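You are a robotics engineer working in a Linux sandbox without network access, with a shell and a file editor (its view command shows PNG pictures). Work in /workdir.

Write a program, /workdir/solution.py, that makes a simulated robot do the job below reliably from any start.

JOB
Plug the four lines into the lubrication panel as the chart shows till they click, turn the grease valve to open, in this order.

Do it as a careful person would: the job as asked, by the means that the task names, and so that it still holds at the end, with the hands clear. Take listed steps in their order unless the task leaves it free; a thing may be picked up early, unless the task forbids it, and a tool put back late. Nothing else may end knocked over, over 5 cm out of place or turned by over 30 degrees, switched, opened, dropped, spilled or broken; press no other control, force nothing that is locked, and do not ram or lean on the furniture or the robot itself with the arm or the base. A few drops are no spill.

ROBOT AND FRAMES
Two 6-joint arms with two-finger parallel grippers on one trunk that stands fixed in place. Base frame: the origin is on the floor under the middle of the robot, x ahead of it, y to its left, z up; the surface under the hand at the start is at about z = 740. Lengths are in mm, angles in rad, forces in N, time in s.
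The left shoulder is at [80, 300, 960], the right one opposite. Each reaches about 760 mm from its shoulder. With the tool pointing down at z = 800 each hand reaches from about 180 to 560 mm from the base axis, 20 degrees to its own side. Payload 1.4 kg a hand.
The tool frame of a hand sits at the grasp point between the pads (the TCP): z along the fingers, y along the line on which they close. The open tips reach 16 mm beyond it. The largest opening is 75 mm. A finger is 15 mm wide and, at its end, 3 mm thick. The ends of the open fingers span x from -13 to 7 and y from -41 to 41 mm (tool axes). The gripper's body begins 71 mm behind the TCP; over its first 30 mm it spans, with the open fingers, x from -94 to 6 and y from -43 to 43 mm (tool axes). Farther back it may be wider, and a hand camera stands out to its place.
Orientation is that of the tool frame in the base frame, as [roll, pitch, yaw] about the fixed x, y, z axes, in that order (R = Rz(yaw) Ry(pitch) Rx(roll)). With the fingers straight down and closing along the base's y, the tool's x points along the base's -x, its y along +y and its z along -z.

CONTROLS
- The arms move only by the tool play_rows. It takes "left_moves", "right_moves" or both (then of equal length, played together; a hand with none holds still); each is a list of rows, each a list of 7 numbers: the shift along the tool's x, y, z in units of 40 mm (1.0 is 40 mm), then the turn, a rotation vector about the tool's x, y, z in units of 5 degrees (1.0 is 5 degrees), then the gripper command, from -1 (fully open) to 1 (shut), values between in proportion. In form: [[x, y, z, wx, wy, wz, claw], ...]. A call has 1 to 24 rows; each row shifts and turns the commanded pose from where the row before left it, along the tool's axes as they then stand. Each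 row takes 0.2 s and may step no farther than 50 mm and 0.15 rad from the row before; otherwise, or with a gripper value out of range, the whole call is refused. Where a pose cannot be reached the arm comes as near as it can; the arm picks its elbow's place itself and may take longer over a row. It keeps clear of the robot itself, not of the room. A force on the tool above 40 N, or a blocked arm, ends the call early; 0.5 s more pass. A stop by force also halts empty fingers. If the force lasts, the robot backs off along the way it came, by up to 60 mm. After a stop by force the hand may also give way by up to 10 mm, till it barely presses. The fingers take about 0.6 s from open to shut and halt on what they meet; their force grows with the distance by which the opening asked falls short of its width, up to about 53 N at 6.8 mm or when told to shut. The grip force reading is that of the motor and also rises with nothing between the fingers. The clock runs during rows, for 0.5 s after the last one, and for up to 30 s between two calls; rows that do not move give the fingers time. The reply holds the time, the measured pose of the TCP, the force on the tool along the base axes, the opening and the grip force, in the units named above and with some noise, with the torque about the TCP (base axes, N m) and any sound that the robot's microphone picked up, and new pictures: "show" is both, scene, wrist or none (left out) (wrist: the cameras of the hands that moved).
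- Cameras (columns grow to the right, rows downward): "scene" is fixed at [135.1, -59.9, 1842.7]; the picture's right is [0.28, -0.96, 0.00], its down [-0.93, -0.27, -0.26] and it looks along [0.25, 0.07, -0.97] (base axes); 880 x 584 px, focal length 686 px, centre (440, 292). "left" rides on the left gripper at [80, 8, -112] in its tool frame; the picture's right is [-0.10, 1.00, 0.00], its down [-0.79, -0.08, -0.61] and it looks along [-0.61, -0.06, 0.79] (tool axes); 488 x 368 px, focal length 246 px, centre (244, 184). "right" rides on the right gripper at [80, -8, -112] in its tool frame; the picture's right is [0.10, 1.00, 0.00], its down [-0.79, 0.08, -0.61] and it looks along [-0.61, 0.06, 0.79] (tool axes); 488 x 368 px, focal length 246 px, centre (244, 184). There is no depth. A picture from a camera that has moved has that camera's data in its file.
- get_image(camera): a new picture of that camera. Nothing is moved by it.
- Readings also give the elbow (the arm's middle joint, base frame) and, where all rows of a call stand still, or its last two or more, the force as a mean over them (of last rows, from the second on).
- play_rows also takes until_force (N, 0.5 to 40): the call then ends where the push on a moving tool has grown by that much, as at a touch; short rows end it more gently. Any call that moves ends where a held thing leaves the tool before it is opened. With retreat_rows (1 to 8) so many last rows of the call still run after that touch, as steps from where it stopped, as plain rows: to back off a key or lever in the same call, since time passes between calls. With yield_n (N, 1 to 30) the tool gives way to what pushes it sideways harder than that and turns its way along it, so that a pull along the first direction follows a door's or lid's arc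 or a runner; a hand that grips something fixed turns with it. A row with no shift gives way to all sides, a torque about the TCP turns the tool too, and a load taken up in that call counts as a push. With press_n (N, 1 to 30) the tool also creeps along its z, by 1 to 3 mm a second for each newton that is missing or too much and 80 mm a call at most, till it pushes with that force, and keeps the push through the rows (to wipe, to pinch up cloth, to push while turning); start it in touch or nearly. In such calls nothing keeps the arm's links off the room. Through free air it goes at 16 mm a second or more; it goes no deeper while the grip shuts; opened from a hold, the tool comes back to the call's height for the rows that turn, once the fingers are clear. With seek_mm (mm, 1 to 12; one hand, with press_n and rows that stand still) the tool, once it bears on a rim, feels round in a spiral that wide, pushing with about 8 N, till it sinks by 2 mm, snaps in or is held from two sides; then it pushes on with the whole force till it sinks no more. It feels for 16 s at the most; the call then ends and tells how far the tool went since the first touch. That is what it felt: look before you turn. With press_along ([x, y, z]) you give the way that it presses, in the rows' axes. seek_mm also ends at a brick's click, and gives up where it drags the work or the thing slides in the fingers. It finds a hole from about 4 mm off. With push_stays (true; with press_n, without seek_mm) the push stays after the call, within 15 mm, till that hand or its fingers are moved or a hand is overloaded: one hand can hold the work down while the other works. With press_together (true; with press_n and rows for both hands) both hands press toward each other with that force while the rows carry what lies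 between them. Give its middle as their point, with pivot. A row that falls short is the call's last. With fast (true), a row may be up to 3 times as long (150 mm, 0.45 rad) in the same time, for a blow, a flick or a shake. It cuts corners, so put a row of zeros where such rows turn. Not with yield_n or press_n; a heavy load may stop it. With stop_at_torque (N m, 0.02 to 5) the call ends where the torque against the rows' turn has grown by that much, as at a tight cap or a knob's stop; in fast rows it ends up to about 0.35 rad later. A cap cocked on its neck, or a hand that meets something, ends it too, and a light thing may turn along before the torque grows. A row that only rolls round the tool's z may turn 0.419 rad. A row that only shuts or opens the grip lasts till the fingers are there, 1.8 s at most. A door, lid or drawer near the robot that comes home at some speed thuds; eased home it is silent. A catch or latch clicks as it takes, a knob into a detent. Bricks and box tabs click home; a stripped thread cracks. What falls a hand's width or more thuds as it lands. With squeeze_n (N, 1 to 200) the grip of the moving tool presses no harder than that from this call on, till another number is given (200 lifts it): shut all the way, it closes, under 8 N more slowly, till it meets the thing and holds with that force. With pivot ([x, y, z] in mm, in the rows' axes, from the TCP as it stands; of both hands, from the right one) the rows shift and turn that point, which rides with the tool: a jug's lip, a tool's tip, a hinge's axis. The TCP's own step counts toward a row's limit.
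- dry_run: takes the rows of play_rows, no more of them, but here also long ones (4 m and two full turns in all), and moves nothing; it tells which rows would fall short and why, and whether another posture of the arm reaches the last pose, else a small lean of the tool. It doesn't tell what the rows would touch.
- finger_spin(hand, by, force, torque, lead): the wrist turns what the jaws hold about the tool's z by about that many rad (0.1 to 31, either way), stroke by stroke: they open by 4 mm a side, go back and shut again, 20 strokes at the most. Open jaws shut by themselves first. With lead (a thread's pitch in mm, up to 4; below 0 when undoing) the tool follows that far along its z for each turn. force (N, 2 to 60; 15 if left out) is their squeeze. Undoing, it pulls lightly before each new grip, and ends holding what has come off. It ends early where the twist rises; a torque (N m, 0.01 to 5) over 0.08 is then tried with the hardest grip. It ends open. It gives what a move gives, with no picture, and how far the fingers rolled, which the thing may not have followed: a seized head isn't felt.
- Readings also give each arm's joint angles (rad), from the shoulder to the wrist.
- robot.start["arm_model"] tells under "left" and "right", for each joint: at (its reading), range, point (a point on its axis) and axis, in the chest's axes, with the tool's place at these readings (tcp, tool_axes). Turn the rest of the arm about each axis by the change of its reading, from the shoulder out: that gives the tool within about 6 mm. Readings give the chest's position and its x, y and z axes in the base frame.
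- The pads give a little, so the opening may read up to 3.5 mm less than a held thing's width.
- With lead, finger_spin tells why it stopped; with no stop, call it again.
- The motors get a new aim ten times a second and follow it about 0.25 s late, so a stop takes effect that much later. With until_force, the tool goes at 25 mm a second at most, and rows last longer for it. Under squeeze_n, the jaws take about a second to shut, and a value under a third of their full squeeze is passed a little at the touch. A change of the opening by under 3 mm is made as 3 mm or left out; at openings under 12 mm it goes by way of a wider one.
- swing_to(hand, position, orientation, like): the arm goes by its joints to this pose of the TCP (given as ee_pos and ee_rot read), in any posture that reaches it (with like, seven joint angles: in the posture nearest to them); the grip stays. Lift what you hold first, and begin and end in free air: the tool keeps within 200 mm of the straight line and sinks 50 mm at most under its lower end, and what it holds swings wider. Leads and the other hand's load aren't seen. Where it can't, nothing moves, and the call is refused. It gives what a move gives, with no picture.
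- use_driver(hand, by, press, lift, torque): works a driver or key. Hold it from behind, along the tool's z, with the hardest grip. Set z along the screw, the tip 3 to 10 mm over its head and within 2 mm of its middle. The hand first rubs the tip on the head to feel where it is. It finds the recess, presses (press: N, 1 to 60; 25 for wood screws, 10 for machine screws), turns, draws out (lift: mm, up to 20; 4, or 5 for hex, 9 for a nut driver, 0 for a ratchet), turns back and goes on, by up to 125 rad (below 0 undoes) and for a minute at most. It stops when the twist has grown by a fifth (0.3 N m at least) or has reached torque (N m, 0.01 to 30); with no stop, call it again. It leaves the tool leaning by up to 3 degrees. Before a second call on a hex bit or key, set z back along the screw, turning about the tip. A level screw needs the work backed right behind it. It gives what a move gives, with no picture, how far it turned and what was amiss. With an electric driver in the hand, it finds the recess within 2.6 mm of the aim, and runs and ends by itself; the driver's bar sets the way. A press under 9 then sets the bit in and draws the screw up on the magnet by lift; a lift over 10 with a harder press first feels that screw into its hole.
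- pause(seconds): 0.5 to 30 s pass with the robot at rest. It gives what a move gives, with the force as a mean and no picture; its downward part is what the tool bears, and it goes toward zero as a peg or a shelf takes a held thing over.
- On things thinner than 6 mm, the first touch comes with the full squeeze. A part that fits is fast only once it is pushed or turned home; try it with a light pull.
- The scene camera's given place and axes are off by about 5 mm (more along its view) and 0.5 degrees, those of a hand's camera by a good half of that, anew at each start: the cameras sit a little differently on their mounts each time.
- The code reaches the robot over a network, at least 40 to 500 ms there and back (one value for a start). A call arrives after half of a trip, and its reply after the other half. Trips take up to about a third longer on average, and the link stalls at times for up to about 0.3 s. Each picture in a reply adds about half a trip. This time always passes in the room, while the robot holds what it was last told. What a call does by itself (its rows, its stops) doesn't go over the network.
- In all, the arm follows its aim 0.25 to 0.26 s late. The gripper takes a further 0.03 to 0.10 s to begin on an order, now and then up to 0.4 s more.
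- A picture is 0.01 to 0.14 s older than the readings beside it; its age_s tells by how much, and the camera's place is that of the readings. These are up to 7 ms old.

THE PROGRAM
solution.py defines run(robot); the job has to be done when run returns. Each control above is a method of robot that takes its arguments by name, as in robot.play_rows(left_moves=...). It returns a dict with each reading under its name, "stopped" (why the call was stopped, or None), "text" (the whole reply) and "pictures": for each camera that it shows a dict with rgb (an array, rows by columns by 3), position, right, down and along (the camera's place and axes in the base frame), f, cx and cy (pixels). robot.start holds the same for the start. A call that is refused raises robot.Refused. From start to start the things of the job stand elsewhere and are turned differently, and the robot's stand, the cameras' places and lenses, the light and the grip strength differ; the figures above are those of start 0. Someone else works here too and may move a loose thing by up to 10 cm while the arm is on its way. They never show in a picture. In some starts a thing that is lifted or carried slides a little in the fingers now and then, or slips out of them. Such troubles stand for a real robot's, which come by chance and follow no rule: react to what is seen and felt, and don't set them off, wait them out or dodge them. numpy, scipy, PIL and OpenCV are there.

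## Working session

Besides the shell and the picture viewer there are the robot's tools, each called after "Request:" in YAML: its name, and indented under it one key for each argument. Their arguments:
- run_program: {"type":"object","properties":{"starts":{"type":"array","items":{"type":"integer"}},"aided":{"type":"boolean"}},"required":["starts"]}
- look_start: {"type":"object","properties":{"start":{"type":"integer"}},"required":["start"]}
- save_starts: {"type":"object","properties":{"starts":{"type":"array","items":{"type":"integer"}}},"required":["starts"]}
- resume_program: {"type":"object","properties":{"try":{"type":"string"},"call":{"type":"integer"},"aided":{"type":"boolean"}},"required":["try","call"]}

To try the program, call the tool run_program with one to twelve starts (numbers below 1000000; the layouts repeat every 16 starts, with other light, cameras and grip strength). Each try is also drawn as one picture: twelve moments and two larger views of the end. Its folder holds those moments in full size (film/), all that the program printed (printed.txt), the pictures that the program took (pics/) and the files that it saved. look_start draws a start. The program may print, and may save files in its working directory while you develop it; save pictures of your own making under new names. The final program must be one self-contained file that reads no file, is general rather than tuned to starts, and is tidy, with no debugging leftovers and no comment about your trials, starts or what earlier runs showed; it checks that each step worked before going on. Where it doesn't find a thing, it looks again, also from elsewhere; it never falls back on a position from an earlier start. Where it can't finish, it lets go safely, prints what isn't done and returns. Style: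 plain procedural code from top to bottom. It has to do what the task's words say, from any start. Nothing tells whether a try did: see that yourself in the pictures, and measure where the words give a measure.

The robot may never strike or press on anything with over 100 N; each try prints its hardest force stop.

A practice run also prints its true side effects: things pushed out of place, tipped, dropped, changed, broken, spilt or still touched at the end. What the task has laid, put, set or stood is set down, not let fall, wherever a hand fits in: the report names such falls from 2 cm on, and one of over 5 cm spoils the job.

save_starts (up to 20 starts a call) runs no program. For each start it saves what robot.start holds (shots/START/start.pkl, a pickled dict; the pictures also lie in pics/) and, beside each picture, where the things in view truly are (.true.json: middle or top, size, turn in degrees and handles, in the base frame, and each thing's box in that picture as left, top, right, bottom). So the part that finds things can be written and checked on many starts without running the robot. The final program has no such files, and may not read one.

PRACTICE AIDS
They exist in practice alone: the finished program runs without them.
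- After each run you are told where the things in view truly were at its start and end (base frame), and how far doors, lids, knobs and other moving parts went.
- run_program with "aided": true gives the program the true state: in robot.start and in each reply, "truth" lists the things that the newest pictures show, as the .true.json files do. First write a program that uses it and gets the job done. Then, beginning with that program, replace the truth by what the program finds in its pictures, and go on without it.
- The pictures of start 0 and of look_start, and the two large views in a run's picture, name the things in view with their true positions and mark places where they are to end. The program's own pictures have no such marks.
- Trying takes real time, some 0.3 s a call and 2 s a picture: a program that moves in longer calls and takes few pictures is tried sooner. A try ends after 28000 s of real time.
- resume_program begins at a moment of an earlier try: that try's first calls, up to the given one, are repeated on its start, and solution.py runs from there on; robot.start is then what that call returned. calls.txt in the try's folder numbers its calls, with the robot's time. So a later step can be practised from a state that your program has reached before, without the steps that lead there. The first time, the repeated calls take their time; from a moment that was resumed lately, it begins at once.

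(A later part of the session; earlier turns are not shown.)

```bash
cd /workdir && sed -n 930,1380p solution.py
```

```text
    The tip comes in along the camera's line of sight, so that a wrong distance doesn't make it miss.
    """
    roll, arm['clicked'] = plugging_roll(cell, arm, socket), False
    for across, up in ((0, 0), (0, 2), (0, -1.5), (1.8, 1), (-1.8, 1)):
        sighted = line_up(cell, arm, socket, roll)
        if sighted is None:
            break
        hole, ray = sighted
        position, rot = plugging_pose(hole + [0, across, up], roll, arm['held'])
        for before in (15, 11, 8, 5.5, 3.5, 1.5):
            steer(arm, position - before * ray, rot)
        nudge(arm, 7 * ray, rows=4)
        push(arm, roll, 3, 8)
        if depth(arm, hole) > 3 and push_home(arm, hole, roll):
            return True
        jammed = depth(arm, hole) > 9
        draw_back(arm, hole)
        if jammed:
            break
    return False


def plug_shows(cell, view, colour, socket):
    """Whether the view shows the line's colour where a plug in this socket has its boot."""
    boot = patches([cell['origin'] + [0, SOCKET_Y[socket], 0]], [0.0], (-31, -35, -39), (-2, 0, 2))
    return coloured([view], [colour], boot).mean() > 0.6


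def recover_plug(cell, arm, colour, socket):
    """Looks whether a plug that has left the fingers sticks in its socket, and if so pushes it home."""
    hole, roll = cell['origin'] + [0, SOCKET_Y[socket], 0], plugging_roll(cell, arm, socket)
    position, rot = plugging_pose(hole + 9 * AHEAD, roll, usual_hold())
    set_opening(arm, GRIP_OPENING)
    move(arm, (position + 45 * UP, rot), step=15)
    if not plug_shows(cell, look(arm), colour, socket):
        return False
    for above in (30, 18, 8, 0):
        steer(arm, position + above * UP, rot)
    regrip(arm, hole, roll)
    if push_home(arm, hole, roll):
        return True
    draw_back(arm, hole)
    return False


def let_go(arm):
    """Opens the fingers where they are and lifts the hand off."""
    move(arm, true_pose(arm))
    set_opening(arm, GRIP_OPENING)
    position, rot = true_pose(arm)
    move(arm, (position - 8 * AHEAD + 50 * rot @ facing(0, GRIP_TILT).T @ UP, rot), step=20)


def carry(cell, arm, socket):
    """Carries the held plug over the other hoses to the front of a socket."""
    position, rot = true_pose(arm)
    front = cell['origin'] + [-40, SOCKET_Y[socket], 45]
    goal, goal_rot = plugging_pose(front, plugging_roll(cell, arm, socket), arm['held'])
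    poses = []
    if position[2] < goal[2]:
        poses.append((np.array([min(position[0], goal[0]), position[1], goal[2]]), rot))
    move(arm, *poses, (goal, goal_rot), step=22)
    return holds_plug(arm)


def hoist(cell, arm, spot, goal, draw):
    """Draws the line out from under the others, lifts it clear, and lowers it again from the spot toward the goal."""
    position, rot = true_pose(arm)
    heading = heading_of(np.cross(rot[:, 1], UP))
    origin, span, way = cell['origin'], goal - spot, np.sign(goal[1] - spot[1])
    out = position + draw * level(heading)
    out = np.array([np.clip(out[0], 350, origin[0] - 60), np.clip(out[1], origin[1] - 470, origin[1] + 470), 0])
    outward = heading_of(out - arm['points'][0])
    top = (spot + 25 * AHEAD, 585, heading_of(spot - arm['points'][0]), 90)
    for point, height, heading, tilt in ((out, 170, outward + 0.8 * wrap(heading - outward), 35),
                                         (out, 350, outward + 0.3 * wrap(heading - outward), 60), top, top, top,
                                         (spot + 0.12 * span, 490, 15 * way, 80),
                                         (spot + 0.45 * span, 380, 40 * way, 60),
                                         (spot + 0.8 * span, 240, 50 * way, 40),
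                                         (spot + 0.95 * span, 130, 45 * way, 30)):
        azimuth = heading_of(point - arm['points'][0])
        heading = azimuth + np.clip(wrap(heading - azimuth), tilt - 125, 125 - tilt)
        move(arm, (np.r_[point[:2], cell['table'] + height], facing(heading, tilt)), step=22)
        if not holds_plug(arm):
            return False
    return True


def lay_down(cell, arm, position, rot, lift):
    """Carries what the hand holds to a pose on the table, and lets go of it there."""
    start, start_rot = true_pose(arm)
    if any((start[1] - y) * (position[1] - y) < 0 for y in cell['origin'][1] + SOCKET_Y[list(cell['seated'])]):
        lift = max(lift, 85)
    height = max(start[2], position[2] + lift)
    move(arm, (np.r_[start[:2], height], start_rot), (np.r_[position[:2], height], rot), (position + 25 * UP, rot),
         step=20)
    touch_down(arm, position, rot)
    set_opening(arm, arm['width'] + 12)
    rise(arm, 45)


# ---------------------------------------------------------------- the lines on the table

def survey(cell, arm, attempt):
    """Looks over the arm's side of the table, from other places at each attempt."""
    origin, side = cell['origin'], arm['side']
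    for other in cell['arms']:
        if other is not arm:
            park(cell, other)
    grid = origin + np.mgrid[-260:120:2.5, -300:560:2.5, 0:1].reshape(3, -1).T * [1, side, 0] - (SOCKET_HEIGHT - 7) * UP
    cell['grid'] = grid[(grid[:, 0] < origin[0] - 4) | (np.abs(grid[:, 1] - origin[1]) > 285)]
    cell['views'] = []
    arm['opening'] = 0
    for out in ((90, 240, 390), (20, 170, 320), (-80, 130, 280, 430))[attempt % 3]:
        y = side * max(side * origin[1] + out, -20)
        travel(cell, arm, np.array([max(origin[0] - 140, 290), y, cell['table'] + 135]), facing(0, -12))
        cell['views'].append(look(arm))


def seated_ends(cell, colour):
    return [socket for socket in LINES[colour] if socket in cell['seated']]


def loose_plug(cell, arm, colour):
    """The line's loose plug that lies farthest out on the arm's side, as (middle, heading); None if none shows."""
    seen, plugs = [], []
    for view in cell['views']:
        seen += find_plugs(view, colour, cell['grid'][np.linalg.norm(cell['grid'] - view['eye'], axis=1) < 420])
    for sureness, centre, heading in sorted(seen, key=lambda plug: -plug[0]):
        on_table = centre[0] < cell['origin'][0] + 2 or abs(centre[1] - cell['origin'][1]) > 280
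        apart = all(np.linalg.norm(centre - other) > 45 for other, _ in plugs)
        if on_table and apart and (not plugs or sureness > 1.6):
            plugs.append((centre, heading))
    loose = 2 - len(seated_ends(cell, colour))
    plug = max(plugs[:loose], key=lambda plug: arm['side'] * plug[0][1], default=None)
    if plug and len(plugs) < loose and arm['side'] * (plug[0] - cell['origin'] + 100 * level(plug[1]))[1] < 0:
        return None
    return plug


def landing_spot(cell, arm, colour):
    """Where on the arm's side the line's other end will lie clearest of the other lines."""
    places = np.array(list(itertools.product(range(-160, -69, 10), range(350, 431, 20), [4 - SOCKET_HEIGHT])))
    spots = cell['origin'] + places * [1, arm['side'], 1]
    around = patches(spots, np.zeros(len(spots)), range(-39, 40, 3), range(-50, 51, 10))
    costs = 1500 * coloured(cell['views'], set(LINES) - {colour}, around).mean(1)
    best = np.argmin(costs + np.abs(places[:, 0] + 105) / 2 + np.abs(places[:, 1] - 390) / 3)
    return spots[best]


def resting_pose(cell, arm, colour, near, behind, flip=0, tilt=GRIP_TILT):
    """The hand's pose that lays a plug, held from so far behind, where it can be gripped well; or None."""
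    origin, side = cell['origin'], arm['side']
    if seated_ends(cell, colour):
        places = np.array(list(itertools.product(range(-160, -69, 15), range(260, 381, 30), (45, 70, 90))), float)
        costs = np.abs(places[:, 2] - 70) / 3 + np.abs(places[:, 1] - 350) / 5
    else:
        places = np.array(list(itertools.product(range(-175, -54, 15), range(330, 421, 30), (65, 85, 100))), float)
        costs = np.abs(places[:, 2] - 85) / 2 + np.maximum(side * (near[1] - origin[1]) - places[:, 1], 0) / 2
    centres = origin + places * [1, side, 0] - (SOCKET_HEIGHT - 4) * UP
    headings = side * places[:, 2]
    around = patches(centres, headings, range(-50, 31, 8), range(-24, 25, 3))
    costs += 500 * coloured(cell['views'], set(LINES) - {colour}, around).mean(1)
    costs += np.linalg.norm(centres - near, axis=1) / 8
    for k in np.argsort(costs)[:40]:
        position, rot = table_pose(cell, centres[k] - behind * level(headings[k]), headings[k] + flip, tilt)
        if (position[0] > origin[0] - 225 and hand_is_clear(cell, position, rot, GRIP_OPENING)
                and reaches(arm, position, rot) and find_grip(cell, arm, centres[k], headings[k]) == 0):
            return position, rot
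    return None


def on_plate(cell, points):
    offsets = points - cell['origin']
    return (offsets[..., 0] > -6) & (np.abs(offsets[..., 1]) < 285)


def hose_runs(cell, views, colour, spots):
    """Where among these spots the line's hose runs with room for the fingers: (likeness, spot, heading)."""
    spots = spots[coloured(views, [colour], spots[:, None])[:, 0] > 0.7]
    if len(spots) == 0:
        return []
    headings = np.arange(0, 180, 6.0)
    all_spots, all_headings = np.repeat(spots, len(headings), 0), np.tile(headings, len(spots))
    core = coloured(views, [colour], patches(all_spots, all_headings, (-20, -12, -4, 4, 12, 20), (-1.5, 1.5))).mean(1)
    beside = patches(all_spots, all_headings, (-7, 0, 7), (-11, -8.5, -6, 6, 8.5, 11))
    likeness, runs = core - 2 * (coloured(views, LINES, beside) * ~on_plate(cell, beside)).mean(1), []
    while likeness.max() > 0.65:
        k = likeness.argmax()
        spot = all_spots[k].copy()
        if on_plate(cell, spot + 8 * AHEAD):
            spot[0] = cell['origin'][0] - 14
        runs.append((likeness[k], spot, all_headings[k]))
        likeness[np.linalg.norm(all_spots - all_spots[k], axis=1) < 8] = 0
    return runs


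def find_lean(cell, arm, spot, heading, opening=HOSE_OPENING):
    """The tilt and roll with which the hand gets its fingers round the line at a spot; None where it can't."""
    for roll, tilt in itertools.product((0, -12, 12, -20, 20, -28, 28), (5, 15, 25)):
        position, rot = table_pose(cell, spot, heading, tilt, roll)
        if (hand_is_clear(cell, position, rot, opening - HOSE_OPENING)
                and hand_is_clear(cell, position + 9 * UP, rot, opening)
                and reaches(arm, position, rot) and reaches(arm, position + 50 * UP, rot, 0.04)):
            return tilt, roll
    return None


def grip_line(cell, arm, colour, spot, heading, opening):
    """Grips the line gently: by its plug where the opening is wide, else by its hose after a closer look."""
    arm['opening'] = opening
    lean = find_lean(cell, arm, spot, heading, opening)
    position, rot = table_pose(cell, spot, heading, *lean)
    travel(cell, arm, position - 45 * rot[:, 2], rot)
    if opening == HOSE_OPENING:
        runs = hose_runs(cell, [look(arm)], colour, patches([spot], [heading], (-5, 0, 5), np.arange(-14, 14, 0.5))[0])
        if not runs:
            return False
        _, spot, seen_heading = max(runs, key=lambda found: found[0] - np.linalg.norm(found[1] - spot) / 50)
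        heading += wrap(2 * (seen_heading - heading)) / 2
        position, rot = table_pose(cell, spot, heading, *(find_lean(cell, arm, spot, heading) or lean))
    move(arm, (position - 30 * rot[:, 2], rot))
    touch_down(arm, position, rot)
    set_opening(arm, 0, 6, squeeze_n=HOSE_SQUEEZE)
    if 2.5 < arm['width'] < opening - 6:
        return True
    set_opening(arm, opening)
    rise(arm, 45)
    return False


def shift_line(cell, arm, colour, plug):
    """Takes the line by its plug or its hose, and lays that end where it can be gripped for plugging."""
    origin, tried = cell['origin'], cell['tried'][colour]
    near = origin + [-120, arm['side'] * 450, -SOCKET_HEIGHT] if plug is None else plug[0]
    holds = [] if plug is None else [(65, plug[0] - 6 * level(plug[1]), plug[1], GRIP_OPENING)]
    for likeness, spot, heading in hose_runs(cell, cell['views'], colour, cell['grid'] - 3 * UP):
        distance = np.linalg.norm(near - spot)
        if distance > 34 and all(np.linalg.norm(origin + [0, SOCKET_Y[socket], 0] - spot) > 150
                                 for socket in seated_ends(cell, colour)):
            cost = distance + 60 * (1 - likeness) + 40 * (1 + len(tried)) * on_plate(cell, spot + 8.5 * AHEAD)
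            holds.append((cost, spot, heading + 180 * (level(heading) @ (near - spot) < 0), HOSE_OPENING))
    choices = [(cost + flip / 4 + 100 * sum(np.linalg.norm(spot - other) < 20 for other in tried),
                spot, heading, opening, flip) for cost, spot, heading, opening in holds for flip in (0, 180)]
    for _, spot, heading, opening, flip in sorted(choices, key=lambda choice: choice[0])[:80]:
        lean = find_lean(cell, arm, spot, heading + flip, opening)
        behind = min(np.linalg.norm(near - spot), 160)
        rest = lean and resting_pose(cell, arm, colour, spot + behind * level(heading), behind, flip, lean[0])
        if rest:
            tried.append(spot)
            if not grip_line(cell, arm, colour, spot, heading + flip, opening):
                return False
            rise(arm, 15)
            lay_down(cell, arm, *rest, max(behind + 10, 40))
            return True
    return False


# ---------------------------------------------------------------- the valve

def valve_angle(cell, arm):
    """Looks at the valve: how far its red lever stands from shut, or None where it isn't seen."""
    pivot, angles = cell['origin'] + VALVE_PIVOT + 4 * UP, np.arange(-10, 101)
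    along = np.array([level(angle - 90) for angle in angles])[:, None]
    radii = np.arange(25, 66, 4)[:, None]
    arm['opening'] = 0
    for offset in ((-10, -10, 85), (-25, 0, 110), (0, -30, 70)):
        travel(cell, arm, pivot + offset, facing(heading_of(pivot - arm['points'][0]), 40))
        view = look(arm)
        left, middle, right = (np.mean([sample(colour_maps(view)['red'],
                                               project(view, pivot + radii * along + b * np.cross(UP, along))).mean(1)
                                        for b in strip], 0) for strip in ((-16, -13), (-8, -4, 0, 4, 8), (13, 16)))
        likeness = middle - 0.5 * (left + right)
        if likeness.max() > 0.5:
            return angles[likeness > likeness.max() - 0.05].mean()
    return None


def lever_pose(cell, arm, angle):
    """The hand's pose with its shut fingertips against the lever at this angle, as upright as the arm allows."""
    along, onward = level(angle - 90), level(angle)
    touch = cell['origin'] + VALVE_PIVOT + 55 * along - LEVER_HALF_WIDTH * onward - 8 * UP
    for tilt in range(25, 51, 5):
        rot = facing(heading_of(touch - arm['points'][0]), tilt)
        tips = hand_shape(0)[0] @ rot.T
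        position = touch - tips.mean(0) - ((tips - tips.mean(0)) @ onward).max() * onward
        if reaches(arm, position, rot):
            return position, rot, tilt
    return position, rot, 90


def open_valve(cell):
    """Pushes the lever round by a quarter turn, and looks whether it stands open."""
    arm = min(cell['arms'], key=lambda arm: sum(lever_pose(cell, arm, angle)[2] for angle in (0, 45, 90)))
    angle = valve_angle(cell, arm)
    for beyond in (7, 11, 14):
        if angle is None or angle > 86:
            break
        position, rot, _ = lever_pose(cell, arm, angle - 9)
        travel(cell, arm, position + 35 * UP, rot)
        for above in (18, 6, 0):
            steer(arm, position + above * UP, rot)
        for angle in np.r_[np.arange(angle - 2, 90, 7), 90 + beyond, 90 + beyond]:
            steer(arm, *lever_pose(cell, arm, angle)[:2])
        position, rot = true_pose(arm)
        move(arm, (position - 8 * level(90), rot), (position - 8 * level(90) + 50 * UP, rot), step=15)
        angle = valve_angle(cell, arm)
    park(cell, arm)
    return angle is not None and angle > 82


# ---------------------------------------------------------------- the job

def arm_for(cell, colour):
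    """The arm on the side of the line's bearing."""
    return cell['arms'][0 if SOCKET_Y[LINES[colour][1]] > 0 else 1]


def set_aside(cell, arm, colour, plug):
    """Lays the held plug down on the arm's side."""
    lay_down(cell, arm, *(resting_pose(cell, arm, colour, plug[0], 7) or grip_pose(cell, *plug)), 90)


def lay_across(cell, arm, colour):
    """Lifts a line by its far end and lays it along the table, for when its near end can't be got at."""
    origin, side = cell['origin'], arm['side']
    plug = take_plug(cell, arm, colour, 4)
    if plug is None:
        return
    spot = np.array([max(origin[0] - 130, 330), side * max(side * origin[1] - 130, -120), cell['table']])
    hoist(cell, arm, spot, origin + [-110, side * 330, 0], 0)
    if holds_something(arm):
        set_aside(cell, arm, colour, plug)


def bring_out(cell, arm, colour, plug, missed):
    """Moves a line whose plug doesn't show or can't be gripped, after two misses with the other arm's help."""
    if missed == 2 and arm is arm_for(cell, colour) and not seated_ends(cell, colour):
        lay_across(cell, next(other for other in cell['arms'] if other is not arm), colour)
        return False
    return bool(plug or missed) and shift_line(cell, arm, colour, plug)


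def clear_the_way(cell, colour):
    """Draws a line's plug out beyond the loop that is about to be laid on its side."""
    arm, missed = arm_for(cell, colour), 0
    for _ in range(6):
        survey(cell, arm, missed)
        plug = loose_plug(cell, arm, colour)
        if plug and find_grip(cell, arm, *plug) is not None and arm['side'] * (plug[0][1] - cell['origin'][1]) > 235:
            return
        missed += not bring_out(cell, arm, colour, plug, missed)


def take_plug(cell, arm, colour, attempts):
    """Picks up a loose plug of the line, and tells how it lay; None if that fails."""
    missed, awkward = 0, []
    for _ in range(attempts):
        survey(cell, arm, missed)
        plug = loose_plug(cell, arm, colour)
        if (plug is None or find_grip(cell, arm, *plug) is None
                or any(np.linalg.norm(plug[0] - spot) < 15 for spot in awkward)):
            missed += not bring_out(cell, arm, colour, plug, missed)
            awkward = []
        elif pick(cell, arm, colour, *plug):
            return plug
        else:
            awkward.append(plug[0])
    return None


def plug_in(cell, colour, socket):
    """Finds a loose plug of the line and pushes it home in the socket."""
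    arm, front = arm_for(cell, colour), cell['origin'] + [-90, SOCKET_Y[socket], 0]
    for _ in range(6):
        plug = take_plug(cell, arm, colour, 8)
        if plug is None:
            return False
        lifted = seated_ends(cell, colour) or hoist(cell, arm, landing_spot(cell, arm, colour), front, 130)
        if lifted and carry(cell, arm, socket):
            if insert(cell, arm, socket) or (not holds_something(arm) and recover_plug(cell, arm, colour, socket)):
                let_go(arm)
                cell['seated'].add(socket)
                return True
        print(f'The {colour} plug is not yet in {SOCKET_NAMES[socket]}; taking it up again.')
        if holds_something(arm):
            set_aside(cell, arm, colour, plug)
    return False


def check_plugs(cell):
    """Looks at the plugged sockets, and strikes off those in which the line's plug doesn't show."""
    for arm in cell['arms']:
        unseen = {socket: colour for colour in LINES for socket in seated_ends(cell, colour)
                  if arm_for(cell, colour) is arm}
        for attempt in range(3):
            if unseen:
                survey(cell, arm, attempt)
            for (socket, colour), view in itertools.product(list(unseen.items()), cell['views']):
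                if plug_shows(cell, view, colour, socket):
                    unseen.pop(socket, None)
        cell['seated'] -= set(unseen)
        park(cell, arm)


def plug_lines(cell):
    """Plugs the short loops first and the long ones round them, and goes over what is missing once more."""
    order = sorted(LINES, key=lambda colour: abs(SOCKET_Y[LINES[colour][1]]))
    for _ in range(2):
        for n, colour in enumerate(order):
            for later in order[n + 1:]:
                untouched = not seated_ends(cell, colour) and not seated_ends(cell, later)
                if untouched and arm_for(cell, later) is arm_for(cell, colour):
                    clear_the_way(cell, later)
            for socket in LINES[colour]:
                if socket not in cell['seated'] and not plug_in(cell, colour, socket):
                    break
        check_plugs(cell)
        if len(cell['seated']) == len(SOCKET_Y):
            return True
    return False


def withdraw(cell, arm):
    """Sets down whatever the hand still holds, and takes it out of the way."""
    arm['aim'] = arm['read']
    if holds_something(arm):
        lay_down(cell, arm, *table_pose(cell, cell['origin'] + [-90, arm['side'] * 320, 0], arm['side'] * 45), 90)
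    park(cell, arm)


def run(robot):
    cell = dict(arms=[make_arm(robot, 'left'), make_arm(robot, 'right')], seated=set(),
                tried={colour: [] for colour in LINES})
    valve_open = False
    try:
        if not find_panel(cell, robot):
            print('The lubrication panel was not found.')
        elif plug_lines(cell):
            valve_open = open_valve(cell)
    except robot.Refused as refusal:
        print('A move was refused:', refusal)
    for arm in cell['arms']:
        withdraw(cell, arm)
    for colour, sockets in LINES.items():
        for socket in set(sockets) - cell['seated']:
            print(f'Not done: the {colour} line is not plugged into {SOCKET_NAMES[socket]}.')
    print('All four lines are plugged in and the valve is open.' if valve_open else 'Not done: the valve is not open.')
```

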